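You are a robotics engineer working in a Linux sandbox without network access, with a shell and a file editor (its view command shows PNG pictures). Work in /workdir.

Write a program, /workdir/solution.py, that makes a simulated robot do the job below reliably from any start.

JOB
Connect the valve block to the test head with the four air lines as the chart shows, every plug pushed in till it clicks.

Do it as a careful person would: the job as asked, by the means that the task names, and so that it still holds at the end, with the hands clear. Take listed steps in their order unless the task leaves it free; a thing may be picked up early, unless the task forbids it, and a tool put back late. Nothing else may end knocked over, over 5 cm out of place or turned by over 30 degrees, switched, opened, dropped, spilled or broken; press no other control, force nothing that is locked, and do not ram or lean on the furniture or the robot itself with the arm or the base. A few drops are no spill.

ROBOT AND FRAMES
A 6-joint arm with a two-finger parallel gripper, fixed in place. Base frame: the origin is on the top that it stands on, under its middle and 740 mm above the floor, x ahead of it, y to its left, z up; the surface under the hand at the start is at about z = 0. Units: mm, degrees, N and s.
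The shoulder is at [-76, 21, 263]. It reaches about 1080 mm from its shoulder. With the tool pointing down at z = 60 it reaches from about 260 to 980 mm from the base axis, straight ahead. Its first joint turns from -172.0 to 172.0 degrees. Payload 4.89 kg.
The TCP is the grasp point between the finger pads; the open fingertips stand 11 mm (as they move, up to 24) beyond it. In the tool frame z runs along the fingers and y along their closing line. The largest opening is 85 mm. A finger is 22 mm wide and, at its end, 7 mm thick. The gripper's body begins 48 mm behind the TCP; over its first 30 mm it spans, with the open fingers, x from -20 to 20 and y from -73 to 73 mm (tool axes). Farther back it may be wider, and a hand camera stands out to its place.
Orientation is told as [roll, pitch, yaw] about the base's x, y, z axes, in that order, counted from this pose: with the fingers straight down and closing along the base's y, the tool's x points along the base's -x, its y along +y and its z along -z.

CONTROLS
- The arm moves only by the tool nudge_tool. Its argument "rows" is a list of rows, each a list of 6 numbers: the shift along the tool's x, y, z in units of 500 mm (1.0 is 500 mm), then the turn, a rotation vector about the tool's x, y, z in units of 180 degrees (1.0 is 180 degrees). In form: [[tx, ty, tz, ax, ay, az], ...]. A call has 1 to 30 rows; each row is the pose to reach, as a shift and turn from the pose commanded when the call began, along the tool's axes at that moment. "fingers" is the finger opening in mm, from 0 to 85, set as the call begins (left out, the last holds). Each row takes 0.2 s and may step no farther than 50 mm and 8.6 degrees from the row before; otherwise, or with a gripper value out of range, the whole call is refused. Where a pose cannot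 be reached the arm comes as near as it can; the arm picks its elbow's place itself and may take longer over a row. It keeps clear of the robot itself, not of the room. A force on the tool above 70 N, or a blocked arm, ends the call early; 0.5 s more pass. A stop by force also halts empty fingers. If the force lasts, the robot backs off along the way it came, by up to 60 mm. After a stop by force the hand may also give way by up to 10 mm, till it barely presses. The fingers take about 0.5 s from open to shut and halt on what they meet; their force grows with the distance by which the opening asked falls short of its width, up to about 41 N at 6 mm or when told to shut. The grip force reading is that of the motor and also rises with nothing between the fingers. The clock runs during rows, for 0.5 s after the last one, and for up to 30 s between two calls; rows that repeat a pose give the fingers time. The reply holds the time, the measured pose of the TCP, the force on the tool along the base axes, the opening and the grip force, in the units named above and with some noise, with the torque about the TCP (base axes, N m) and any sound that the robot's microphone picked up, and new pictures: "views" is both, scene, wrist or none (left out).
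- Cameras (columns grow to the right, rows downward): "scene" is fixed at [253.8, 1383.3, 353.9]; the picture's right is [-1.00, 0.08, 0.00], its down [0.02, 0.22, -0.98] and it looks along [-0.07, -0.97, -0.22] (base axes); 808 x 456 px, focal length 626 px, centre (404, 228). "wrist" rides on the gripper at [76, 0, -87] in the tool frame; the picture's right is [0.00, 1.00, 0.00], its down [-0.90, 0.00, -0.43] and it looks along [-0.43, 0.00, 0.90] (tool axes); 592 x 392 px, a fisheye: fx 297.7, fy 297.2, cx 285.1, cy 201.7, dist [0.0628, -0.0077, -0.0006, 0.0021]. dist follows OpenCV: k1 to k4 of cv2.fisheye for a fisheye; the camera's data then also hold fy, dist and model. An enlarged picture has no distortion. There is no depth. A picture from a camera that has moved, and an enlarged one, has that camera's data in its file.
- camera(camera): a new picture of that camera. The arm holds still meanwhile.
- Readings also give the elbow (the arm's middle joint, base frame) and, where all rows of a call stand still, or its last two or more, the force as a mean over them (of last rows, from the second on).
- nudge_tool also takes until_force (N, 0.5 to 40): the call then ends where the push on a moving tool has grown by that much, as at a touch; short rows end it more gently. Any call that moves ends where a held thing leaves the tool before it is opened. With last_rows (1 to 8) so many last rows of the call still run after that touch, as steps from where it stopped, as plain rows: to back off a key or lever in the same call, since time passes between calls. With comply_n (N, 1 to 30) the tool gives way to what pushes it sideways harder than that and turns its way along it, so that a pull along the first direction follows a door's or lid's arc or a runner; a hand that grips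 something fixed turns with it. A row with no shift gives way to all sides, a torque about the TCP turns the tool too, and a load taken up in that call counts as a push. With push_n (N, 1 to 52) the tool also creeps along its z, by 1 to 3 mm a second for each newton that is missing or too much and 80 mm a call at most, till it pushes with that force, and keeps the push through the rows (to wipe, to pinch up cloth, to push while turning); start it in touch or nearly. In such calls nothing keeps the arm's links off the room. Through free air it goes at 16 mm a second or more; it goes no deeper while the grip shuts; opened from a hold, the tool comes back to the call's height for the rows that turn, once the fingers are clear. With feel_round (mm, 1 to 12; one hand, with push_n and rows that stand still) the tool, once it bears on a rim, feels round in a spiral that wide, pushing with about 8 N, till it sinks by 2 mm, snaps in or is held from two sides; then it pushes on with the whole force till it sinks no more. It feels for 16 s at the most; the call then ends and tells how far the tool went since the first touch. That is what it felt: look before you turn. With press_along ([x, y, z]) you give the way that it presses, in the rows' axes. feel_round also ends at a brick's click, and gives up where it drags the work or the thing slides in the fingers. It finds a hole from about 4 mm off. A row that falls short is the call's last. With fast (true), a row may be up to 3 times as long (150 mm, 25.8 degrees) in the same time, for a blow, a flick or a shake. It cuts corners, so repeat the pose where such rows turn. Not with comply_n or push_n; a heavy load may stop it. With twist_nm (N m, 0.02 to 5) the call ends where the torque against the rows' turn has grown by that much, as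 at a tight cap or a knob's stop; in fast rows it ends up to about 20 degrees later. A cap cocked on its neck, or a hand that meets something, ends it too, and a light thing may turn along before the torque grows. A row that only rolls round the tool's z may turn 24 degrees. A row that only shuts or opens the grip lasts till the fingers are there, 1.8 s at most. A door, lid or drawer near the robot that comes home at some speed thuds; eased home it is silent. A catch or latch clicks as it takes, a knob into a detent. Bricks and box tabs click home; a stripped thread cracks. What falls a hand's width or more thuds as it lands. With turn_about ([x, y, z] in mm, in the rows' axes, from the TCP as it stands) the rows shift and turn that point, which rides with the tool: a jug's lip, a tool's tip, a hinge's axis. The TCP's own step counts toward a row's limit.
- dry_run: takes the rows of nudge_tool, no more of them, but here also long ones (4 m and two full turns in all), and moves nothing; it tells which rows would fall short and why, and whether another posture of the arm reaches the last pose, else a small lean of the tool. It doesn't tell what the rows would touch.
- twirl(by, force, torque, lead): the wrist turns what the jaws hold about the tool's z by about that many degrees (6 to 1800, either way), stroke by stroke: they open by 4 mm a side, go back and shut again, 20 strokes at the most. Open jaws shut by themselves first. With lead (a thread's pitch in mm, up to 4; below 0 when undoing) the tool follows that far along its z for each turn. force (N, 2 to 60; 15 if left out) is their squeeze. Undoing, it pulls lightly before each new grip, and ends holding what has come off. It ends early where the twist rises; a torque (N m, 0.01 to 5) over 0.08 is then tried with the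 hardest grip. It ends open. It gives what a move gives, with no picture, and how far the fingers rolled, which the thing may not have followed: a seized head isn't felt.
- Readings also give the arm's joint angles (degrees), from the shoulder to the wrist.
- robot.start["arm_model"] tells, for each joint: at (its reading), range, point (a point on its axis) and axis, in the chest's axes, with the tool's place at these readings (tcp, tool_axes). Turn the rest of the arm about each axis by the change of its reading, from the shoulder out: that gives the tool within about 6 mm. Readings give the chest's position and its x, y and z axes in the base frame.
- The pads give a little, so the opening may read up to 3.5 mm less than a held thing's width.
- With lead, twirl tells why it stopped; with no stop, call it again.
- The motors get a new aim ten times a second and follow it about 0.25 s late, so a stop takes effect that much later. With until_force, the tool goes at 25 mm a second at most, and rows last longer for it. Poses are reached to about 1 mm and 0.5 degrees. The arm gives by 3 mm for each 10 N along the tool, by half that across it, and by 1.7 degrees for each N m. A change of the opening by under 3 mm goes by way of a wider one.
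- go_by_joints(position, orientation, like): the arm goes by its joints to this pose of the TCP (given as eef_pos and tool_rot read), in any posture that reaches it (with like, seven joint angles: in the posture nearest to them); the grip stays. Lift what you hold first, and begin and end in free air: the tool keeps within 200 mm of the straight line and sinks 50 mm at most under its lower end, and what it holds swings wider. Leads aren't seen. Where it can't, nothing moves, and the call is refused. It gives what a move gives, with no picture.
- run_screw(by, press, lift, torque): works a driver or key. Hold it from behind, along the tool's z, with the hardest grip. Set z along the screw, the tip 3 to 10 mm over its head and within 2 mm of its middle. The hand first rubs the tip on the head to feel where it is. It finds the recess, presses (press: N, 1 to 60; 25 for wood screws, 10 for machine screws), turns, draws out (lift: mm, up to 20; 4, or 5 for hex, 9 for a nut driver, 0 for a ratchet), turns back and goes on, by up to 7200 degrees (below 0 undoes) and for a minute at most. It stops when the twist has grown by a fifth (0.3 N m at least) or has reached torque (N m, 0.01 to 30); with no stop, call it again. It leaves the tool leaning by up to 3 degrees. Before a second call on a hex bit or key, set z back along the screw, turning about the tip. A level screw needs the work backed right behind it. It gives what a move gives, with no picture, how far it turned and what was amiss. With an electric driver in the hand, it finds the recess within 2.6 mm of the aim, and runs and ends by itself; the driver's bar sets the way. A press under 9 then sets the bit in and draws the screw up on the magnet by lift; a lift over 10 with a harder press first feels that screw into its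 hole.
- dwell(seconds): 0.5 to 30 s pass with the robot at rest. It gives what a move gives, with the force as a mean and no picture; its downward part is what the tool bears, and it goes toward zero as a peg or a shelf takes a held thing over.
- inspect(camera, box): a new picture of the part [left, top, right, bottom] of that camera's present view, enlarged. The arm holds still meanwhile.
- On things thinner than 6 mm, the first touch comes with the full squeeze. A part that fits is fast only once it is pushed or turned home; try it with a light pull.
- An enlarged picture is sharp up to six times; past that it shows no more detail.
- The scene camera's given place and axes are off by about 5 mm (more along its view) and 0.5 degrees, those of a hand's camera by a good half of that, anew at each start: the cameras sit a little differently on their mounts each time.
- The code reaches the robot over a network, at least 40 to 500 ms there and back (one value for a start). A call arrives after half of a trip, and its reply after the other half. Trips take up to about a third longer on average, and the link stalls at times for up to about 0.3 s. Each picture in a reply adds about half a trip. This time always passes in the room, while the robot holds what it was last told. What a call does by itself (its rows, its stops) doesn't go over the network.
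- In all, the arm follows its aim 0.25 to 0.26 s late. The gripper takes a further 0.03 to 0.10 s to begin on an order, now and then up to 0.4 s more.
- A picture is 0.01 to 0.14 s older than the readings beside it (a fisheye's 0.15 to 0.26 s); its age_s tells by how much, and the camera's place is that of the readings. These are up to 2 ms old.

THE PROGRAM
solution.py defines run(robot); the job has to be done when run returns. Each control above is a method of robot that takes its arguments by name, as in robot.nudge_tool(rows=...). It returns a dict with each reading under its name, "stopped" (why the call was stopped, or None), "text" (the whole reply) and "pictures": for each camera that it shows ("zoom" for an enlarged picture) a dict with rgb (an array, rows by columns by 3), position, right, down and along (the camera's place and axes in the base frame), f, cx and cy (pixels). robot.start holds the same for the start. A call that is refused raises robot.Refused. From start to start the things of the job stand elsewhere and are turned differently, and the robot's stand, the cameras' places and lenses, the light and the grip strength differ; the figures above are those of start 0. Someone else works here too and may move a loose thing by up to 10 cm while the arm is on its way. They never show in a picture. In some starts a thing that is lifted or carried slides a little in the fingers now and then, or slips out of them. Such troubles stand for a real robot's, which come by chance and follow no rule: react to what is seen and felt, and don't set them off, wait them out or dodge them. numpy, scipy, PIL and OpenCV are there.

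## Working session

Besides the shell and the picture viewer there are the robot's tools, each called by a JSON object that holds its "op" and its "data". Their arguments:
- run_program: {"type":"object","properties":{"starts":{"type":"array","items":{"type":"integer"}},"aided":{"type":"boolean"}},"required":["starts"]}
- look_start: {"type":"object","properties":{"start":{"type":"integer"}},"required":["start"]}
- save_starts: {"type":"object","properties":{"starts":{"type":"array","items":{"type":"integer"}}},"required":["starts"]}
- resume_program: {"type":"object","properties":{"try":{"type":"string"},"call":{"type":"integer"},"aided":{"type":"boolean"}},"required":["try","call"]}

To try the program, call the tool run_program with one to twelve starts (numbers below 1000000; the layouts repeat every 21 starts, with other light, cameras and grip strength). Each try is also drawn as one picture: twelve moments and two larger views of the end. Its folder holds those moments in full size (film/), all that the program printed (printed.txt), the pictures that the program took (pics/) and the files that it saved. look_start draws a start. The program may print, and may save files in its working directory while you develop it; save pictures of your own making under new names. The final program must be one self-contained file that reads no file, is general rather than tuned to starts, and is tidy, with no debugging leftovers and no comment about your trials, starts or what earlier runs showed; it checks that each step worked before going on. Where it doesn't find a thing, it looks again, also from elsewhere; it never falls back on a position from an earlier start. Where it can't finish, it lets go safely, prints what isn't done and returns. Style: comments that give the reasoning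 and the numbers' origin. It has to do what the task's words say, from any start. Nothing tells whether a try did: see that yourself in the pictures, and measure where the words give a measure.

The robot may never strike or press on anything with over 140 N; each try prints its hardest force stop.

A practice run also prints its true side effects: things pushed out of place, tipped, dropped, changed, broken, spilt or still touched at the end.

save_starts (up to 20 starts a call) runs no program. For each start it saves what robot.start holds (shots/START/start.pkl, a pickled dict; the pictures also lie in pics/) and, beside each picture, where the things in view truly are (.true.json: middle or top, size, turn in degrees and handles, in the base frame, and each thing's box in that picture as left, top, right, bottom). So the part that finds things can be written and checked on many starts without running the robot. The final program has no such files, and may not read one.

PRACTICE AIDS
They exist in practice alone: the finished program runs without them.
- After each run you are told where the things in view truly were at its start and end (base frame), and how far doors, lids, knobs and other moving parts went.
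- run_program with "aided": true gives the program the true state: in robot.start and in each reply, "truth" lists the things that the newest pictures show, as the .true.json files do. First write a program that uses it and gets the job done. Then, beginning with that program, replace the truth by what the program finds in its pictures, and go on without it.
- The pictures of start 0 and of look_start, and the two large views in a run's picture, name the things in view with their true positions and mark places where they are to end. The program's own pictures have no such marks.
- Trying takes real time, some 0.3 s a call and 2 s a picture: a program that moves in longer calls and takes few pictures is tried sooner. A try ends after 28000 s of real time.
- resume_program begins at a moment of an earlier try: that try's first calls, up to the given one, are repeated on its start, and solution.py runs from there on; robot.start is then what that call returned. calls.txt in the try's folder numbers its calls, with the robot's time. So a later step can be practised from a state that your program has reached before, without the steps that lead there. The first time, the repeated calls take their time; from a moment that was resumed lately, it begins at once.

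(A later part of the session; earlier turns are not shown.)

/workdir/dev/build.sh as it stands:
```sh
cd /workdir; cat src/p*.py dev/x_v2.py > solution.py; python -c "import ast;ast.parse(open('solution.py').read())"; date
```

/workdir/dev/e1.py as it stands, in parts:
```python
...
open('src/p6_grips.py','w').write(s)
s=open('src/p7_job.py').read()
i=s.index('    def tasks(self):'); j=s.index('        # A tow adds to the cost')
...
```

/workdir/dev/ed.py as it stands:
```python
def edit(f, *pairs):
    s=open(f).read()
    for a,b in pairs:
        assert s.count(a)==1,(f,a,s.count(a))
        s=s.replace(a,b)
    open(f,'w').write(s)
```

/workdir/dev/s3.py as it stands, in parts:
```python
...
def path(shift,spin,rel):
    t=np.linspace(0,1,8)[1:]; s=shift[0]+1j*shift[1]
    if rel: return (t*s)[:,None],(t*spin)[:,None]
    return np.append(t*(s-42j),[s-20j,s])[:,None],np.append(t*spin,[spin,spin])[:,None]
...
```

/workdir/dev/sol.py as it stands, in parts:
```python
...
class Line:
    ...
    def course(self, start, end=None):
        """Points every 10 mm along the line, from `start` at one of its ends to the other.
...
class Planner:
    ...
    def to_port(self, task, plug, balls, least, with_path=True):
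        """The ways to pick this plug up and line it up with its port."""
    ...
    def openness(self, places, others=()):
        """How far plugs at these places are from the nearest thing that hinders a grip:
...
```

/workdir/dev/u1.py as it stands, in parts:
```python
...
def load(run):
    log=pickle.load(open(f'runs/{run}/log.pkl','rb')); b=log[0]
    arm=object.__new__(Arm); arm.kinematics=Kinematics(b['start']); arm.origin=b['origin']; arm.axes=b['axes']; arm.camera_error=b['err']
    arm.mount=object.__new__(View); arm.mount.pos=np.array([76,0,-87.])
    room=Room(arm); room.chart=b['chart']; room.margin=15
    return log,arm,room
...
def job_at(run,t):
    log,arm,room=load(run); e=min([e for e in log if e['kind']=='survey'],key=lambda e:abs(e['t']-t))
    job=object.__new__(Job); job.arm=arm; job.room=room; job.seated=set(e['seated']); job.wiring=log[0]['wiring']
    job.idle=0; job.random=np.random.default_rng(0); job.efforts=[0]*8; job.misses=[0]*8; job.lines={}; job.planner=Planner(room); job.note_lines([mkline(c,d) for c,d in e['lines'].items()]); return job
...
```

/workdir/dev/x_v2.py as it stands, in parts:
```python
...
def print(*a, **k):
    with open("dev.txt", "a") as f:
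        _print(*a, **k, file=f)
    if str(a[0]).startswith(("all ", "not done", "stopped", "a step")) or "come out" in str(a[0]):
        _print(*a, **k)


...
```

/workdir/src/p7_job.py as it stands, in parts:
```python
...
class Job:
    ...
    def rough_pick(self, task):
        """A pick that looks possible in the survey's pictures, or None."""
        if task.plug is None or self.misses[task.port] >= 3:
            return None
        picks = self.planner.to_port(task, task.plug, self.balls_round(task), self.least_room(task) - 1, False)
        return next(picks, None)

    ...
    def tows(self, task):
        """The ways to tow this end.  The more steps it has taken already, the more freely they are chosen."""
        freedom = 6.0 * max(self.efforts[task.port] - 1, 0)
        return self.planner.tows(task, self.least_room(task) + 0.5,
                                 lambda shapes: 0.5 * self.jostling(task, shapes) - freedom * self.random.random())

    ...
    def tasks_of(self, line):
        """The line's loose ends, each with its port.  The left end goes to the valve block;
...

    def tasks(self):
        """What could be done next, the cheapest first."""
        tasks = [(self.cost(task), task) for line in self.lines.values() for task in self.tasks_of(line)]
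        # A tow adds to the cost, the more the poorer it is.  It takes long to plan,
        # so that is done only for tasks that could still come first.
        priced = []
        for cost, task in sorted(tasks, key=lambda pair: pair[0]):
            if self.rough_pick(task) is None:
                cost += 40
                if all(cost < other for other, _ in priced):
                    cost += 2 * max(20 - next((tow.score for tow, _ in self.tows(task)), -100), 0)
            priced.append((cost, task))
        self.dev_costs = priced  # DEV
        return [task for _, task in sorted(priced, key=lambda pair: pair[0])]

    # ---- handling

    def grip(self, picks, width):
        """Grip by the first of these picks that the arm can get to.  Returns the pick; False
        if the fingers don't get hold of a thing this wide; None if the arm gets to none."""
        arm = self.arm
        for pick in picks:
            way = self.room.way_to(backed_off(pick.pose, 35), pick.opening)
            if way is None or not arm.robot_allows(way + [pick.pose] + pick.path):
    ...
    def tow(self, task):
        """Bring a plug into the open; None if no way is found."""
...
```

```bash
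cd /workdir && mkdir -p bak/src_v7 && cp src/*.py bak/src_v7/ && python - <<'EOF'
import sys; sys.path.insert(0,'dev')
from ed import edit
edit('src/p7_job.py',
('''    def tasks(self):
        """What could be done next, the cheapest first."""
''','''    def walled_in(self, task):
        """Whether this end of a loose line lies well beyond where the hand can get, as by the robot's foot."""
        if task.tied or self.efforts[task.port] >= 3 or self.planner.openness(task.course[0]) > -45:
            return False
        return task.plug is None or not any(self.planner.to_port(task, task.plug, np.zeros((0, 4)), 0, False))

    def tasks(self):
        """What could be done next, the cheapest first."""
'''),
('''        priced = []
        for cost, task in sorted(tasks, key=lambda pair: pair[0]):
            if self.rough_pick(task) is None:
                cost += 40
                if all(cost < other for other, _ in priced):
                    cost += 2 * max(20 - next((tow.score for tow, _ in self.tows(task)), -100), 0)
            priced.append((cost, task))
''','''        priced = []
        for cost, task in sorted(tasks, key=lambda pair: pair[0]):
            if self.rough_pick(task) is None:
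                cost += 40
                if all(cost < other for other, _ in priced):
                    cost += 2 * max(20 - next((tow.score for tow, _ in self.tows(task)), -100), 0)
            else:  # a line that is plugged in can't be pulled along any more, so its other end comes out first
                priced += [(cost - 1, end) for _, end in tasks if end.line is task.line and self.walled_in(end)]
            priced.append((cost, task))
'''))
EOF
cat > dev/w13.py <<'EOF'
from u1 import *
import sys
np.set_printoptions(precision=0,suppress=True,linewidth=170)
for f in sorted(glob.glob('runs/04[47]*/log.pkl')):
    run=f.split('/')[1]; log=pickle.load(open(f,'rb'))
    if int(run.split('start')[1])%21 not in (0,1,3,9,15,10,6,19): continue
    for i,e in enumerate(log):
        if e['kind']=='survey':
            job=job_at(run,e['t'])
            W=[t for l in job.lines.values() for t in job.tasks_of(l) if job.walled_in(t)]
            if W:
                T=job.tasks()
                print(run,int(run.split('start')[1])%21,round(e['t']),[(t.line.colour[0],t.port,round(job.planner.openness(t.course[0]))) for t in W],'first',[(t.line.colour[0],t.port) for t in T[:3]])
EOF
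sh dev/build.sh; cd dev; cat common.py | head -20; cd ..; time python dev/w13.py
```

```text
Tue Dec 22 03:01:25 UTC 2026
import sys, pickle, glob, json, importlib.util
import numpy as np, cv2
from PIL import Image
from lib0 import sheet
src=''.join(open(f).read() for f in sorted(glob.glob('/workdir/src/p[0-9]*.py')))
open('/workdir/dev/sol.py','w').write(src)
from sol import *
def mk(d):
    v=object.__new__(View); v.__dict__.update(d); return v
def pic(png):
    c=json.load(open(png[:-4]+'.json')); c['rgb']=np.array(Image.open(png).convert('RGB')); return c
def survey(s):
    d=pickle.load(open(sorted(glob.glob(f'/workdir/runs/01[123]_start{s}/survey.pkl'))[-1],'rb'))
    d['views']=[mk(v) for v in d['views']]; d['labels']=[(mk(a),mk(b)) for a,b in d['labels']]
    d['chart']=mk(d['chart']); d['chartzoom']=mk(d['chartzoom'])
    class R: start=dict(d['start'],pictures={'wrist':{'position':None}})
    arm=object.__new__(Arm); arm.kinematics=Kinematics(d['start']); arm.origin=d['origin']; arm.axes=d['axes']; arm.camera_place=np.array([76,0,-87.]); d['arm']=arm
    T={}
    for t in d['truth']:
        if 'plug' in t['name']: T[(t['name'].split()[0],tuple(t['centre']))]=arm.from_base(t['centre'])
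044_start105 0 29 [('b', 6, -100)] first [('y', 4), ('y', 1), ('r', 5)]
044_start105 0 78 [('b', 6, -99)] first [('y', 1), ('g', 7), ('g', 2)]
044_start105 0 121 [('b', 6, -99)] first [('r', 5), ('g', 7), ('g', 2)]
044_start105 0 171 [('b', 6, -99)] first [('r', 3), ('b', 6), ('g', 7)]
044_start105 0 212 [('b', 6, -122)] first [('g', 7), ('b', 6), ('b', 0)]
044_start105 0 257 [('b', 6, -140)] first [('g', 2), ('b', 6), ('b', 0)]
044_start105 0 297 [('b', 6, -144)] first [('b', 6), ('b', 0), ('b', 6)]
044_start106 1 40 [('r', 5, -79)] first [('y', 4), ('y', 1), ('b', 6)]
044_start106 1 93 [('r', 5, -79)] first [('y', 1), ('b', 6), ('b', 0)]
044_start106 1 145 [('r', 5, -78)] first [('b', 6), ('b', 0), ('r', 5)]
044_start106 1 194 [('r', 5, -79)] first [('b', 0), ('g', 7), ('r', 3)]
044_start106 1 232 [('r', 5, -79)] first [('b', 0), ('g', 7), ('r', 3)]
044_start106 1 273 [('r', 5, -78)] first [('r', 5), ('r', 3), ('r', 5)]
044_start111 6 77 [('b', 0, -73)] first [('b', 0), ('r', 5), ('y', 4)]
044_start114 9 32 [('g', 7, -107), ('b', 6, -77)] first [('y', 4), ('r', 5), ('y', 1)]
044_start114 9 80 [('g', 7, -106), ('b', 6, -76)] first [('y', 1), ('r', 5), ('b', 6)]
044_start114 9 127 [('g', 7, -107), ('b', 6, -77)] first [('r', 5), ('b', 6), ('b', 6)]
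044_start114 9 180 [('g', 7, -107), ('b', 6, -76)] first [('r', 5), ('b', 6), ('b', 6)]
044_start114 9 229 [('g', 7, -107), ('b', 6, -76)] first [('r', 5), ('r', 3), ('b', 6)]
044_start114 9 284 [('g', 7, -107), ('b', 6, -75)] first [('r', 5), ('b', 6), ('r', 3)]
044_start114 9 344 [('g', 7, -106), ('b', 6, -76)] first [('r', 3), ('b', 6), ('b', 6)]
044_start114 9 399 [('g', 7, -107), ('b', 6, -76)] first [('b', 6), ('b', 0), ('g', 2)]
044_start114 9 457 [('g', 7, -113)] first [('b', 6), ('g', 7), ('g', 7)]
044_start120 15 34 [('b', 6, -99)] first [('y', 4), ('y', 1), ('r', 5)]
044_start120 15 90 [('b', 6, -98)] first [('y', 1), ('r', 5), ('r', 3)]
044_start120 15 135 [('b', 6, -98)] first [('r', 5), ('r', 3), ('g', 7)]
044_start120 15 191 [('b', 6, -98)] first [('r', 3), ('g', 7), ('g', 2)]
044_start120 15 236 [('b', 6, -98)] first [('g', 7), ('g', 2), ('b', 6)]
044_start120 15 289 [('b', 6, -98)] first [('g', 7), ('b', 6), ('g', 2)]
044_start120 15 337 [('b', 6, -98)] first [('g', 2), ('b', 6), ('b', 6)]
044_start120 15 382 [('b', 6, -98)] first [('b', 6), ('b', 0), ('b', 6)]
044_start150 3 40 [('y', 4, -163), ('g', 7, -48)] first [('y', 4), ('y', 1), ('y', 4)]
044_start150 3 64 [('y', 4, -164), ('g', 7, -52)] first [('y', 4), ('y', 1), ('y', 4)]
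044_start150 3 111 [('g', 7, -53)] first [('y', 4), ('b', 6), ('r', 5)]
044_start150 3 147 [('g', 7, -53)] first [('y', 4), ('r', 5), ('b', 6)]
044_start150 3 188 [('g', 7, -53)] first [('y', 4), ('b', 6), ('r', 5)]
044_start150 3 254 [('g', 7, -52)] first [('r', 5), ('b', 6), ('b', 0)]
044_start150 3 298 [('g', 7, -53)] first [('r', 3), ('b', 6), ('b', 0)]
044_start150 3 339 [('g', 7, -53)] first [('b', 6), ('b', 0), ('g', 7)]
044_start150 3 390 [('g', 7, -53)] first [('b', 6), ('b', 0), ('g', 7)]
044_start150 3 426 [('g', 7, -53)] first [('b', 6), ('b', 0), ('g', 7)]
044_start150 3 459 [('g', 7, -57)] first [('b', 6), ('b', 0), ('g', 7)]
044_start150 3 501 [('g', 7, -53)] first [('b', 0), ('g', 7), ('g', 7)]
044_start150 3 555 [('g', 7, -60)] first [('g', 7), ('g', 2), ('g', 7)]
047_start210 0 30 [('b', 6, -101)] first [('y', 4), ('y', 1), ('g', 7)]
047_start210 0 78 [('b', 6, -99)] first [('y', 1), ('r', 5), ('g', 7)]
047_start210 0 121 [('b', 6, -101)] first [('r', 5), ('g', 2), ('g', 7)]
047_start210 0 176 [('b', 6, -101)] first [('r', 3), ('g', 7), ('g', 2)]
047_start210 0 215 [('b', 6, -123)] first [('g', 7), ('b', 6), ('b', 0)]
047_start210 0 261 [('b', 6, -142)] first [('g', 2), ('b', 6), ('b', 0)]
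047_start210 0 299 [('b', 6, -144)] first [('b', 6), ('b', 0), ('b', 6)]
047_start211 1 40 [('r', 5, -79)] first [('y', 4), ('y', 1), ('g', 7)]
047_start211 1 102 [('r', 5, -79)] first [('y', 1), ('b', 6), ('b', 0)]
047_start211 1 154 [('r', 5, -79)] first [('b', 6), ('b', 0), ('r', 5)]
047_start211 1 196 [('r', 5, -81)] first [('b', 6), ('b', 0), ('g', 7)]
047_start211 1 255 [('r', 5, -81)] first [('b', 0), ('r', 3), ('g', 7)]
047_start211 1 318 [('r', 5, -81)] first [('b', 0), ('r', 5), ('r', 3)]
047_start211 1 365 [('r', 5, -79)] first [('g', 7), ('r', 3), ('g', 2)]
047_start211 1 402 [('r', 5, -82)] first [('r', 5), ('r', 3), ('r', 5)]
047_start213 3 42 [('y', 4, -164), ('g', 7, -53)] first [('y', 4), ('y', 1), ('y', 4)]
047_start213 3 80 [('g', 7, -51)] first [('y', 4), ('b', 6), ('r', 5)]
047_start213 3 118 [('g', 7, -51)] first [('y', 4), ('b', 6), ('r', 5)]
047_start213 3 153 [('g', 7, -51)] first [('y', 4), ('b', 6), ('b', 0)]
047_start213 3 194 [('g', 7, -53)] first [('y', 4), ('b', 6), ('r', 5)]
047_start213 3 241 [('g', 7, -52)] first [('r', 5), ('b', 6), ('b', 0)]
047_start213 3 288 [('g', 7, -51)] first [('b', 6), ('r', 5), ('b', 0)]
047_start213 3 328 [('g', 7, -51)] first [('b', 0), ('r', 5), ('r', 3)]
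047_start213 3 374 [('g', 7, -52)] first [('r', 5), ('g', 7), ('r', 3)]
047_start213 3 413 [('g', 7, -52)] first [('r', 3), ('g', 7), ('g', 7)]
047_start213 3 453 [('g', 7, -51)] first [('g', 7), ('g', 2), ('g', 7)]
047_start216 6 76 [('b', 0, -73)] first [('b', 0), ('r', 5), ('y', 4)]
047_start219 9 32 [('g', 7, -107), ('b', 6, -76)] first [('y', 4), ('r', 5), ('y', 1)]
047_start219 9 84 [('g', 7, -106), ('b', 6, -75)] first [('y', 1), ('r', 5), ('b', 6)]
047_start219 9 134 [('g', 7, -107), ('b', 6, -76)] first [('r', 5), ('b', 6), ('b', 6)]
047_start219 9 178 [('g', 7, -105), ('b', 6, -75)] first [('r', 5), ('b', 6), ('g', 7)]
047_start219 9 230 [('g', 7, -105), ('b', 6, -75)] first [('r', 3), ('b', 6), ('g', 7)]
047_start219 9 299 [('g', 7, -106), ('b', 6, -76)] first [('b', 6), ('b', 0), ('g', 2)]
047_start219 9 340 [('g', 7, -111)] first [('g', 7), ('g', 2), ('b', 6)]
047_start234 3 46 [('y', 4, -165), ('g', 7, -52)] first [('y', 4), ('y', 1), ('y', 4)]
047_start234 3 88 [('g', 7, -53)] first [('y', 4), ('b', 6), ('r', 5)]
047_start234 3 124 [('g', 7, -53)] first [('y', 4), ('r', 5), ('b', 6)]
047_start234 3 170 [('g', 7, -53)] first [('r', 5), ('b', 6), ('b', 0)]
047_start234 3 223 [('g', 7, -53)] first [('r', 3), ('b', 6), ('b', 0)]
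047_start234 3 264 [('g', 7, -53)] first [('b', 6), ('b', 0), ('g', 7)]
047_start234 3 314 [('g', 7, -53)] first [('b', 6), ('b', 0), ('g', 7)]
047_start234 3 349 [('g', 7, -53)] first [('b', 6), ('b', 0), ('g', 7)]
047_start234 3 402 [('g', 7, -52)] first [('b', 0), ('g', 7), ('g', 7)]
047_start234 3 442 [('g', 7, -53)] first [('g', 7), ('g', 2), ('g', 7)]
047_start240 9 30 [('g', 7, -107), ('b', 6, -77)] first [('y', 4), ('r', 5), ('y', 1)]
047_start240 9 78 [('g', 7, -106), ('b', 6, -76)] first [('y', 1), ('r', 5), ('b', 6)]
047_start240 9 124 [('g', 7, -106), ('b', 6, -76)] first [('r', 5), ('b', 6), ('b', 6)]
047_start240 9 166 [('g', 7, -107), ('b', 6, -76)] first [('r', 5), ('b', 6), ('b', 6)]
047_start240 9 208 [('g', 7, -106), ('b', 6, -75)] first [('r', 3), ('b', 6), ('b', 6)]
047_start240 9 261 [('g', 7, -106), ('b', 6, -76)] first [('b', 6), ('b', 0), ('b', 6)]
047_start240 9 308 [('g', 7, -110)] first [('b', 6), ('g', 7), ('g', 2)]
real	2m26.915s
user	2m25.420s
sys	0m1.538s
```

```bash
cd /workdir && python - <<'EOF'
import sys,re; sys.path.insert(0,'dev')
s=open('src/p7_job.py').read()
a=s.index('    def tasks(self):'); b=s.index('    # ---- handling')
s=s[:a]+'''    def tasks(self):
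        """What could be done next, the cheapest first."""
        tasks = [task for line in self.lines.values() for task in self.tasks_of(line)]
        costs, lowest, ready = {task.port: self.cost(task) for task in tasks}, np.inf, []
        # A tow adds to the cost, the more the poorer it is.  It takes long to plan,
        # so that is done only for tasks that could still come first.
        for task in sorted(tasks, key=lambda task: costs[task.port]):
            if self.rough_pick(task) is None:
                costs[task.port] += 40
                if costs[task.port] < lowest:
                    costs[task.port] += 2 * max(20 - next((tow.score for tow, _ in self.tows(task)), -100), 0)
            else:
                ready.append(task)
            lowest = min(lowest, costs[task.port])
        # A line that is plugged in can't be pulled along any more, so an end that is walled in comes out first.
        for task, end in itertools.product(ready, tasks):
            if end.line is task.line and self.walled_in(end):
                costs[end.port] = min(costs[end.port], costs[task.port] - 1)
        self.dev_costs = [(costs[task.port], task) for task in tasks]  # DEV
        return sorted(tasks, key=lambda task: costs[task.port])

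'''+s[b:]
open('src/p7_job.py','w').write(s)
EOF
sh dev/build.sh; awk 'length>120' src/*.py; cat dev/show.py
```

```text
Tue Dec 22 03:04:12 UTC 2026
import sys,pickle,numpy as np,cv2
from lib0 import sheet
RGB=dict(red=(230,0,0),yellow=(200,170,0),green=(0,150,0),blue=(0,60,255))
def top(p): return (int((p[0]+380)*.38),int((100-p[1])*.38))
ims=[]
for f in sys.argv[1:]:
    log=pickle.load(open(f'runs/{f}/log.pkl','rb')); im=None
    for e in log:
        if e['kind']=='survey':
            im=np.full((165,375,3),255,np.uint8); ims.append(im); im[-1]=0; im[:,-1]=0
            for a,b in ((-22,142),(208,375)): cv2.rectangle(im,top((a,0)),top((b,58)),(150,150,150))
            cv2.line(im,top((-430,-258)),top((700,-258)),(0,0,0))
            for c,(pts,plugs) in e['lines'].items():
                for p in pts: cv2.circle(im,top(p),0,RGB[c],-1)
                for m,a in plugs: cv2.line(im,top(m-13*a),top(m+13*a),RGB[c],3); cv2.line(im,top(m),top(m+26*a),(0,0,0),1)
            cv2.putText(im,f"{f.split('start')[1]} t{e['t']:.0f}",(3,14),0,.45,(0,0,0))
        elif e['kind']=='connect' and e.get('result') is not None:
            cv2.circle(im,top(e['course'][0]),10,(0,0,0) if e['result'] else (255,0,255),1)
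        elif e['kind']=='tow':
            cv2.arrowedLine(im,top(e['at']),top(e['at']+e['shift']),(0,0,0),1)
            cv2.polylines(im,[np.array([top(a) for a in e['after']])],False,(255,0,255),1); cv2.circle(im,top(e['after'][0]),4,RGB[e['colour']],1)
    while len(ims)%4: ims.append(np.full((165,375,3),230,np.uint8))
sheet(ims,'dev/a.png',4)
```

{"op": "run_program", "data": {"starts": [255,276,297,234,252,273,261,282,267,288,253,211]}}

```text
start 255: the program ran to its end; ended at 662 s after 335 calls; force stops 0; side effects: none; picture: runs/049_start255/film.png
truly, at the start (base frame, mm): blue air line middle [444.0, -397.0, 4.0]; blue air plug middle [676.0, -548.0, 7.0], turned -128.0 degrees; blue air plug middle [215.0, -242.0, 7.0], turned -117.0 degrees; yellow air line middle [370.0, -245.0, 4.0]; yellow air plug middle [565.0, -441.0, 7.0], turned -127.0 degrees; yellow air plug middle [174.0, -49.0, 7.0], turned 43.0 degrees; green air line middle [283.0, -422.0, 4.0]; green air plug middle [488.0, -608.0, 7.0], turned 39.0 degrees; green air plug middle [80.0, -235.0, 7.0], turned 44.0 degrees; red air line middle [376.0, -356.0, 5.0]; red air plug middle [566.0, -556.0, 7.0], turned 44.0 degrees; red air plug middle [196.0, -145.0, 7.0], turned -142.0 degrees
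truly, at the end (base frame, mm): blue air line middle [376.0, -348.0, 21.0]; blue air plug middle [403.0, -551.0, 40.0], turned 138.0 degrees; blue air plug middle [184.0, -332.0, 40.0], turned 136.0 degrees; yellow air line middle [395.0, -348.0, 21.0]; yellow air plug middle [375.0, -523.0, 40.0], turned 137.0 degrees; yellow air plug middle [241.0, -388.0, 40.0], turned -37.0 degrees; green air line middle [355.0, -328.0, 21.0]; green air plug middle [348.0, -494.0, 40.0], turned -57.0 degrees; green air plug middle [157.0, -303.0, 40.0], turned 139.0 degrees; red air line middle [359.0, -308.0, 23.0]; red air plug middle [319.0, -466.0, 40.0], turned -141.0 degrees; red air plug middle [212.0, -360.0, 40.0], turned -47.0 degrees
all four lines are connected as the chart shows

start 276: the program ran to its end; ended at 549 s after 304 calls; force stops 0; side effects: none; picture: runs/049_start276/film.png
truly, at the start (base frame, mm): blue air line middle [444.0, -397.0, 4.0]; blue air plug middle [676.0, -548.0, 7.0], turned -128.0 degrees; blue air plug middle [215.0, -242.0, 7.0], turned -117.0 degrees; yellow air line middle [370.0, -245.0, 4.0]; yellow air plug middle [565.0, -441.0, 7.0], turned -127.0 degrees; yellow air plug middle [174.0, -49.0, 7.0], turned 43.0 degrees; green air line middle [284.0, -422.0, 4.0]; green air plug middle [488.0, -608.0, 7.0], turned 39.0 degrees; green air plug middle [80.0, -235.0, 7.0], turned 44.0 degrees; red air line middle [376.0, -356.0, 5.0]; red air plug middle [567.0, -556.0, 7.0], turned 44.0 degrees; red air plug middle [196.0, -145.0, 7.0], turned -142.0 degrees
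truly, at the end (base frame, mm): blue air line middle [377.0, -350.0, 18.0]; blue air plug middle [404.0, -551.0, 40.0], turned 137.0 degrees; blue air plug middle [184.0, -332.0, 40.0], turned 133.0 degrees; yellow air line middle [377.0, -340.0, 22.0]; yellow air plug middle [375.0, -523.0, 40.0], turned 139.0 degrees; yellow air plug middle [241.0, -388.0, 40.0], turned -48.0 degrees; green air line middle [344.0, -306.0, 19.0]; green air plug middle [347.0, -494.0, 40.0], turned -51.0 degrees; green air plug middle [156.0, -304.0, 39.0], turned -41.0 degrees; red air line middle [356.0, -305.0, 24.0]; red air plug middle [319.0, -466.0, 40.0], turned 137.0 degrees; red air plug middle [212.0, -360.0, 40.0], turned -46.0 degrees
all four lines are connected as the chart shows

start 297: the program ran to its end; ended at 720 s after 404 calls; force stops 0; side effects: none; picture: runs/049_start297/film.png
truly, at the start (base frame, mm): blue air line middle [444.0, -397.0, 4.0]; blue air plug middle [676.0, -548.0, 7.0], turned -128.0 degrees; blue air plug middle [215.0, -242.0, 7.0], turned -117.0 degrees; yellow air line middle [370.0, -245.0, 4.0]; yellow air plug middle [565.0, -441.0, 7.0], turned -127.0 degrees; yellow air plug middle [174.0, -49.0, 7.0], turned 43.0 degrees; green air line middle [283.0, -422.0, 4.0]; green air plug middle [488.0, -608.0, 7.0], turned 39.0 degrees; green air plug middle [80.0, -235.0, 7.0], turned 44.0 degrees; red air line middle [376.0, -356.0, 5.0]; red air plug middle [566.0, -556.0, 7.0], turned 44.0 degrees; red air plug middle [196.0, -145.0, 7.0], turned -142.0 degrees
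truly, at the end (base frame, mm): blue air line middle [374.0, -366.0, 19.0]; blue air plug middle [403.0, -551.0, 39.0], turned 150.0 degrees; blue air plug middle [185.0, -332.0, 40.0], turned -26.0 degrees; yellow air line middle [391.0, -346.0, 24.0]; yellow air plug middle [376.0, -521.0, 39.0], turned 144.0 degrees; yellow air plug middle [241.0, -388.0, 40.0], turned -43.0 degrees; green air line middle [349.0, -362.0, 47.0]; green air plug middle [347.0, -495.0, 40.0], turned -54.0 degrees; green air plug middle [157.0, -304.0, 40.0], turned -48.0 degrees; red air line middle [377.0, -337.0, 31.0]; red air plug middle [319.0, -467.0, 40.0], turned 131.0 degrees; red air plug middle [213.0, -360.0, 40.0], turned -45.0 degrees
all four lines are connected as the chart shows

start 234: the program ran to its end; ended at 628 s after 348 calls; force stops 0; side effects: none; picture: runs/049_start234/film.png
truly, at the start (base frame, mm): blue air line middle [444.0, -397.0, 4.0]; blue air plug middle [676.0, -548.0, 7.0], turned -128.0 degrees; blue air plug middle [215.0, -242.0, 7.0], turned -117.0 degrees; yellow air line middle [370.0, -245.0, 4.0]; yellow air plug middle [565.0, -441.0, 7.0], turned -127.0 degrees; yellow air plug middle [174.0, -49.0, 7.0], turned 43.0 degrees; green air line middle [283.0, -422.0, 4.0]; green air plug middle [488.0, -608.0, 7.0], turned 39.0 degrees; green air plug middle [80.0, -235.0, 7.0], turned 44.0 degrees; red air line middle [376.0, -356.0, 5.0]; red air plug middle [566.0, -556.0, 7.0], turned 44.0 degrees; red air plug middle [196.0, -145.0, 7.0], turned -142.0 degrees
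truly, at the end (base frame, mm): blue air line middle [376.0, -348.0, 21.0]; blue air plug middle [403.0, -551.0, 40.0], turned 137.0 degrees; blue air plug middle [185.0, -332.0, 40.0], turned -48.0 degrees; yellow air line middle [390.0, -345.0, 22.0]; yellow air plug middle [375.0, -523.0, 40.0], turned 141.0 degrees; yellow air plug middle [241.0, -388.0, 40.0], turned -49.0 degrees; green air line middle [354.0, -323.0, 21.0]; green air plug middle [347.0, -495.0, 40.0], turned 133.0 degrees; green air plug middle [156.0, -304.0, 40.0], turned 137.0 degrees; red air line middle [357.0, -305.0, 24.0]; red air plug middle [318.0, -466.0, 40.0], turned 136.0 degrees; red air plug middle [213.0, -359.0, 40.0], turned -47.0 degrees
all four lines are connected as the chart shows

start 252: the program ran to its end; ended at 504 s after 321 calls; force stops 0; side effects: none; picture: runs/049_start252/film.png
truly, at the start (base frame, mm): blue air line middle [126.0, 400.0, 5.0]; blue air plug middle [255.0, 645.0, 7.0], turned -26.0 degrees; blue air plug middle [-25.0, 169.0, 7.0], turned 141.0 degrees; yellow air line middle [90.0, 532.0, 4.0]; yellow air plug middle [292.0, 720.0, 7.0], turned -39.0 degrees; yellow air plug middle [-113.0, 344.0, 7.0], turned 131.0 degrees; green air line middle [178.0, 479.0, 9.0]; green air plug middle [337.0, 705.0, 8.0], turned -33.0 degrees; green air plug middle [-9.0, 277.0, 7.0], turned 134.0 degrees; red air line middle [186.0, 495.0, 5.0]; red air plug middle [432.0, 621.0, 7.0], turned 114.0 degrees; red air plug middle [-47.0, 347.0, 7.0], turned -53.0 degrees
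truly, at the end (base frame, mm): blue air line middle [70.0, 452.0, 21.0]; blue air plug middle [268.0, 474.0, 40.0], turned -135.0 degrees; blue air plug middle [49.0, 255.0, 40.0], turned -134.0 degrees; yellow air line middle [55.0, 446.0, 22.0]; yellow air plug middle [240.0, 446.0, 40.0], turned -38.0 degrees; yellow air plug middle [106.0, 311.0, 40.0], turned 47.0 degrees; green air line middle [37.0, 425.0, 24.0]; green air plug middle [212.0, 418.0, 40.0], turned -136.0 degrees; green air plug middle [21.0, 227.0, 40.0], turned -136.0 degrees; red air line middle [31.0, 434.0, 22.0]; red air plug middle [184.0, 389.0, 40.0], turned 46.0 degrees; red air plug middle [77.0, 283.0, 40.0], turned 46.0 degrees
all four lines are connected as the chart shows

start 273: the program ran to its end; ended at 537 s after 337 calls; force stops 0; side effects: none; picture: runs/049_start273/film.png
truly, at the start (base frame, mm): blue air line middle [126.0, 400.0, 5.0]; blue air plug middle [255.0, 645.0, 7.0], turned -26.0 degrees; blue air plug middle [-25.0, 169.0, 7.0], turned 141.0 degrees; yellow air line middle [90.0, 532.0, 4.0]; yellow air plug middle [292.0, 720.0, 7.0], turned -39.0 degrees; yellow air plug middle [-113.0, 344.0, 7.0], turned 131.0 degrees; green air line middle [178.0, 479.0, 9.0]; green air plug middle [337.0, 705.0, 8.0], turned -33.0 degrees; green air plug middle [-9.0, 277.0, 7.0], turned 134.0 degrees; red air line middle [186.0, 495.0, 5.0]; red air plug middle [432.0, 621.0, 7.0], turned 114.0 degrees; red air plug middle [-47.0, 347.0, 7.0], turned -53.0 degrees
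truly, at the end (base frame, mm): blue air line middle [69.0, 452.0, 23.0]; blue air plug middle [268.0, 475.0, 40.0], turned -137.0 degrees; blue air plug middle [49.0, 255.0, 40.0], turned -145.0 degrees; yellow air line middle [56.0, 449.0, 24.0]; yellow air plug middle [239.0, 446.0, 40.0], turned 25.0 degrees; yellow air plug middle [106.0, 311.0, 40.0], turned 47.0 degrees; green air line middle [33.0, 425.0, 23.0]; green air plug middle [211.0, 419.0, 40.0], turned -136.0 degrees; green air plug middle [21.0, 228.0, 40.0], turned -136.0 degrees; red air line middle [34.0, 438.0, 21.0]; red air plug middle [184.0, 390.0, 40.0], turned 43.0 degrees; red air plug middle [77.0, 283.0, 40.0], turned 47.0 degrees
all four lines are connected as the chart shows

start 261: the program ran to its end; ended at 726 s after 321 calls; force stops 0; side effects: none; picture: runs/049_start261/film.png
truly, at the start (base frame, mm): blue air line middle [411.0, 219.0, 10.0]; blue air plug middle [683.0, 191.0, 7.0], turned 75.0 degrees; blue air plug middle [138.0, 197.0, 8.0], turned -110.0 degrees; yellow air line middle [520.0, 389.0, 4.0]; yellow air plug middle [796.0, 382.0, 7.0], turned -84.0 degrees; yellow air plug middle [244.0, 397.0, 7.0], turned 87.0 degrees; green air line middle [364.0, 221.0, 8.0]; green air plug middle [638.0, 228.0, 8.0], turned -170.0 degrees; green air plug middle [94.0, 179.0, 7.0], turned 97.0 degrees; red air line middle [488.0, 243.0, 4.0]; red air plug middle [764.0, 261.0, 7.0], turned 92.0 degrees; red air plug middle [212.0, 225.0, 7.0], turned -68.0 degrees; air line chart middle [811.0, -33.0, 133.0], turned -153.0 degrees
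truly, at the end (base frame, mm): blue air line middle [412.0, 320.0, 22.0]; blue air plug middle [575.0, 196.0, 40.0], turned 177.0 degrees; blue air plug middle [265.0, 196.0, 39.0], turned 151.0 degrees; yellow air line middle [414.0, 331.0, 20.0]; yellow air plug middle [535.0, 196.0, 40.0], turned -41.0 degrees; yellow air plug middle [345.0, 196.0, 40.0], turned 4.0 degrees; green air line middle [377.0, 325.0, 24.0]; green air plug middle [495.0, 196.0, 40.0], turned 179.0 degrees; green air plug middle [225.0, 196.0, 40.0], turned 179.0 degrees; red air line middle [397.0, 334.0, 23.0]; red air plug middle [455.0, 196.0, 40.0], turned 175.0 degrees; red air plug middle [305.0, 196.0, 40.0], turned -177.0 degrees
all four lines are connected as the chart shows

start 282: the program ran to its end; ended at 1061 s after 487 calls; force stops 0; side effects: al blue line a on the floor; al blue line b on the floor; picture: runs/049_start282/film.png
truly, at the start (base frame, mm): blue air line middle [411.0, 219.0, 10.0]; blue air plug middle [683.0, 191.0, 7.0], turned 75.0 degrees; blue air plug middle [138.0, 197.0, 8.0], turned -110.0 degrees; yellow air line middle [520.0, 389.0, 4.0]; yellow air plug middle [796.0, 382.0, 7.0], turned -84.0 degrees; yellow air plug middle [244.0, 397.0, 7.0], turned 87.0 degrees; green air line middle [364.0, 221.0, 8.0]; green air plug middle [638.0, 228.0, 8.0], turned -170.0 degrees; green air plug middle [94.0, 179.0, 7.0], turned 97.0 degrees; red air line middle [488.0, 243.0, 4.0]; red air plug middle [764.0, 261.0, 7.0], turned 92.0 degrees; red air plug middle [212.0, 225.0, 7.0], turned -68.0 degrees; air line chart middle [811.0, -33.0, 133.0], turned -153.0 degrees
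truly, at the end (base frame, mm): yellow air line middle [423.0, 333.0, 19.0]; yellow air plug middle [535.0, 196.0, 40.0], turned 174.0 degrees; yellow air plug middle [345.0, 196.0, 40.0], turned 3.0 degrees; green air line middle [387.0, 307.0, 23.0]; green air plug middle [496.0, 196.0, 40.0], turned -2.0 degrees; green air plug middle [226.0, 196.0, 40.0], turned -2.0 degrees; red air line middle [372.0, 337.0, 22.0]; red air plug middle [455.0, 196.0, 40.0], turned 165.0 degrees; red air plug middle [305.0, 196.0, 40.0], turned 2.0 degrees
stopped: no plug is left that can be seen and gripped
not done: the blue line isn't in valve port 1
not done: the blue line isn't in the head's third port

start 267: the program ran to its end; ended at 580 s after 346 calls; force stops 0; side effects: none; picture: runs/049_start267/film.png
truly, at the start (base frame, mm): blue air line middle [145.0, 357.0, 4.0]; blue air plug middle [338.0, 556.0, 7.0], turned 133.0 degrees; blue air plug middle [-47.0, 159.0, 7.0], turned 134.0 degrees; yellow air line middle [56.0, 520.0, 4.0]; yellow air plug middle [245.0, 722.0, 7.0], turned -36.0 degrees; yellow air plug middle [-134.0, 319.0, 7.0], turned 135.0 degrees; green air line middle [167.0, 442.0, 4.0]; green air plug middle [370.0, 630.0, 7.0], turned 125.0 degrees; green air plug middle [-36.0, 254.0, 7.0], turned 130.0 degrees; red air line middle [87.0, 494.0, 4.0]; red air plug middle [277.0, 695.0, 7.0], turned 134.0 degrees; red air plug middle [-104.0, 294.0, 7.0], turned -43.0 degrees; air line chart middle [596.0, 477.0, 133.0], turned -109.0 degrees
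truly, at the end (base frame, mm): blue air line middle [69.0, 450.0, 21.0]; blue air plug middle [268.0, 474.0, 40.0], turned -135.0 degrees; blue air plug middle [49.0, 255.0, 40.0], turned -136.0 degrees; yellow air line middle [56.0, 448.0, 21.0]; yellow air plug middle [240.0, 446.0, 40.0], turned -126.0 degrees; yellow air plug middle [105.0, 311.0, 40.0], turned 46.0 degrees; green air line middle [27.0, 418.0, 19.0]; green air plug middle [212.0, 418.0, 40.0], turned -134.0 degrees; green air plug middle [20.0, 228.0, 40.0], turned 175.0 degrees; red air line middle [25.0, 431.0, 23.0]; red air plug middle [184.0, 389.0, 40.0], turned 37.0 degrees; red air plug middle [77.0, 283.0, 40.0], turned 47.0 degrees
all four lines are connected as the chart shows

start 288: the program ran to its end; ended at 547 s after 296 calls; force stops 0; side effects: none; picture: runs/049_start288/film.png
truly, at the start (base frame, mm): blue air line middle [145.0, 357.0, 4.0]; blue air plug middle [338.0, 556.0, 7.0], turned 133.0 degrees; blue air plug middle [-47.0, 159.0, 7.0], turned 134.0 degrees; yellow air line middle [56.0, 520.0, 4.0]; yellow air plug middle [245.0, 722.0, 7.0], turned -36.0 degrees; yellow air plug middle [-134.0, 319.0, 7.0], turned 135.0 degrees; green air line middle [167.0, 442.0, 4.0]; green air plug middle [370.0, 630.0, 7.0], turned 125.0 degrees; green air plug middle [-36.0, 254.0, 7.0], turned 130.0 degrees; red air line middle [87.0, 494.0, 4.0]; red air plug middle [277.0, 695.0, 7.0], turned 134.0 degrees; red air plug middle [-104.0, 294.0, 7.0], turned -43.0 degrees; air line chart middle [596.0, 477.0, 133.0], turned -109.0 degrees
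truly, at the end (base frame, mm): blue air line middle [69.0, 451.0, 21.0]; blue air plug middle [268.0, 474.0, 40.0], turned -135.0 degrees; blue air plug middle [49.0, 255.0, 40.0], turned -118.0 degrees; yellow air line middle [56.0, 445.0, 22.0]; yellow air plug middle [240.0, 446.0, 40.0], turned 33.0 degrees; yellow air plug middle [105.0, 312.0, 40.0], turned 46.0 degrees; green air line middle [25.0, 416.0, 20.0]; green air plug middle [212.0, 418.0, 40.0], turned -130.0 degrees; green air plug middle [21.0, 227.0, 40.0], turned 50.0 degrees; red air line middle [26.0, 431.0, 23.0]; red air plug middle [184.0, 389.0, 40.0], turned 52.0 degrees; red air plug middle [77.0, 283.0, 40.0], turned 46.0 degrees
all four lines are connected as the chart shows

start 253: the program ran to its end; ended at 552 s after 370 calls; force stops 0; side effects: none; picture: runs/049_start253/film.png
truly, at the start (base frame, mm): blue air line middle [349.0, 241.0, 5.0]; blue air plug middle [624.0, 216.0, 7.0], turned 83.0 degrees; blue air plug middle [73.0, 251.0, 7.0], turned -93.0 degrees; yellow air line middle [473.0, 289.0, 4.0]; yellow air plug middle [749.0, 308.0, 7.0], turned -38.0 degrees; yellow air plug middle [196.0, 288.0, 7.0], turned -84.0 degrees; green air line middle [501.0, 209.0, 4.0]; green air plug middle [777.0, 229.0, 7.0], turned 91.0 degrees; green air plug middle [225.0, 192.0, 7.0], turned 90.0 degrees; red air line middle [322.0, 250.0, 4.0]; red air plug middle [597.0, 242.0, 7.0], turned -89.0 degrees; red air plug middle [50.0, 210.0, 7.0], turned -75.0 degrees
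truly, at the end (base frame, mm): blue air line middle [410.0, 270.0, 21.0]; blue air plug middle [574.0, 146.0, 40.0], turned -176.0 degrees; blue air plug middle [265.0, 146.0, 40.0], turned 0.0 degrees; yellow air line middle [417.0, 281.0, 23.0]; yellow air plug middle [535.0, 146.0, 40.0], turned -109.0 degrees; yellow air plug middle [345.0, 146.0, 40.0], turned -2.0 degrees; green air line middle [375.0, 274.0, 22.0]; green air plug middle [495.0, 146.0, 40.0], turned 5.0 degrees; green air plug middle [225.0, 146.0, 40.0], turned -174.0 degrees; red air line middle [369.0, 287.0, 24.0]; red air plug middle [455.0, 146.0, 40.0], turned -168.0 degrees; red air plug middle [305.0, 146.0, 40.0], turned -1.0 degrees
all four lines are connected as the chart shows

start 211: the program ran to its end; ended at 587 s after 362 calls; force stops 0; side effects: none; picture: runs/049_start211/film.png
truly, at the start (base frame, mm): blue air line middle [349.0, 241.0, 5.0]; blue air plug middle [624.0, 216.0, 7.0], turned 83.0 degrees; blue air plug middle [73.0, 251.0, 7.0], turned -93.0 degrees; yellow air line middle [473.0, 289.0, 4.0]; yellow air plug middle [749.0, 308.0, 7.0], turned -38.0 degrees; yellow air plug middle [196.0, 288.0, 7.0], turned -84.0 degrees; green air line middle [501.0, 209.0, 4.0]; green air plug middle [777.0, 229.0, 7.0], turned 91.0 degrees; green air plug middle [225.0, 192.0, 7.0], turned 90.0 degrees; red air line middle [322.0, 250.0, 4.0]; red air plug middle [597.0, 242.0, 7.0], turned -89.0 degrees; red air plug middle [50.0, 210.0, 7.0], turned -75.0 degrees; air line chart middle [814.0, -66.0, 133.0], turned -152.0 degrees
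truly, at the end (base frame, mm): blue air line middle [415.0, 270.0, 18.0]; blue air plug middle [575.0, 147.0, 40.0], turned -170.0 degrees; blue air plug middle [265.0, 146.0, 40.0], turned 2.0 degrees; yellow air line middle [414.0, 281.0, 21.0]; yellow air plug middle [535.0, 147.0, 40.0], turned -14.0 degrees; yellow air plug middle [345.0, 146.0, 40.0], turned 1.0 degrees; green air line middle [375.0, 275.0, 22.0]; green air plug middle [495.0, 146.0, 40.0], turned 103.0 degrees; green air plug middle [225.0, 146.0, 39.0], turned -9.0 degrees; red air line middle [372.0, 287.0, 23.0]; red air plug middle [455.0, 146.0, 40.0], turned -8.0 degrees; red air plug middle [305.0, 147.0, 40.0], turned 0.0 degrees
all four lines are connected as the chart shows
```

```bash
cd /workdir && python dev/show.py 049_start282 049_start261; cut -c1-170 runs/049_start282/dev.txt | grep -v "lean" | head -60
```

```text
bench [574.5 185.1   0. ] 179.98 [-0.43 -2.51  0.63 -0.02 -0.15  0.07] {'r': (3, 5), 'g': (2, 7), 'y': (1, 4), 'b': (0, 6)}
the yellow plug has clicked into the head's first port
  t36 connect yellow 4 (330 -212 8) -2 -> True
the yellow plug has clicked into valve port 2
  t87 connect yellow 1 (-210 -198 7) 174 -> True
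     by (-87 -69 4) w 7.0 shift (23 -39) 60 lift 35 score -73 False
the red line has been moved to free its plug
  t138 tow red 5 (362 -40 7) seen -> True
     by (-14 -77 4) w 7.0 shift (0 0) -30 lift 37 score -54 False
the red line has been moved to free its plug
  t181 tow red 5 (355 -46 7) seen -> True
     by (356 -70 8) w 14.0 shift (-23 -39) 0 lift 35 score 39 True
     at (330 -107 126)     grip -> None 0 []
     by (10 -87 4) w 7.0 shift (-80 0) -60 lift 35 score 6 True
the red line has been moved to free its plug
  t222 tow red 5 (356 -70 8) seen -> True
     at (242 -86 105)     grip -> None 0 []
  t278 connect red 5 (270 -93 7) 9 -> None
     by (270 -93 7) w 14.0 shift (23 -39) 0 lift 35 score 49 True
the red line has been moved to free its plug
  t287 tow red 5 (270 -93 7) seen -> True
the red plug has clicked into the head's second port
  t329 connect red 5 (295 -141 7) -3 -> True
the red plug has clicked into valve port 4
  t379 connect red 3 (-164 -46 7) 151 -> True
     by (-68 -16 4) w 7.0 shift (-235 -86) -30 lift 43 score -71 True
     at (-73 43 121)     grip -> None 0 []
     by (-106 -7 7) w 14.0 shift (14 -79) -60 lift 40 score -98 False
the blue line has been moved to free its plug
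  t421 tow blue 6 (435 -13 9) seen -> True
     by (-31 -74 4) w 7.0 shift (117 -43) 0 lift 37 score -62 False
the green line has been moved to free its plug
  t476 tow green 7 (442 3 7) seen -> True
     by (-38 -72 4) w 7.0 shift (-169 -62) -60 lift 42 score -47 True
the blue line has been moved to free its plug
  t532 tow blue 6 (383 -28 9) seen -> True
     by (-116 -131 47) w 7.0 shift (-96 80) -60 lift 35 score -5 True
the green line has been moved to free its plug
  t574 tow green 7 (300 -25 7) seen -> True
the green plug has clicked into the head's fourth port
  t632 connect green 7 (188 -79 7) -3 -> True
the green plug has clicked into valve port 3
  t691 connect green 2 (1 -37 15) 90 -> True
     by (-53 -108 4) w 7.0 shift (117 -43) 0 lift 35 score 19 True
the blue line has been moved to free its plug
  t733 tow blue 6 (226 -172 3) seen -> True
     by (31 -122 4) w 7.0 shift (117 -43) 0 lift 41 score 29 True
the blue line has been moved to free its plug
  t784 tow blue 6 (242 -188 7) seen -> True
     by (114 -222 4) w 7.0 shift (-245 206) 60 lift 100 score -218 True
the blue line has been moved to free its plug
  t849 tow blue 6 (221 -210 9) seen -> True
     t 897 heard thud, thud stop None F (0 -0 -1) at (-68 -121 210) gap 85.5
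stopped: no plug is left that can be seen and gripped
not done: the blue line isn't in valve port 1
not done: the blue line isn't in the head's third port
```

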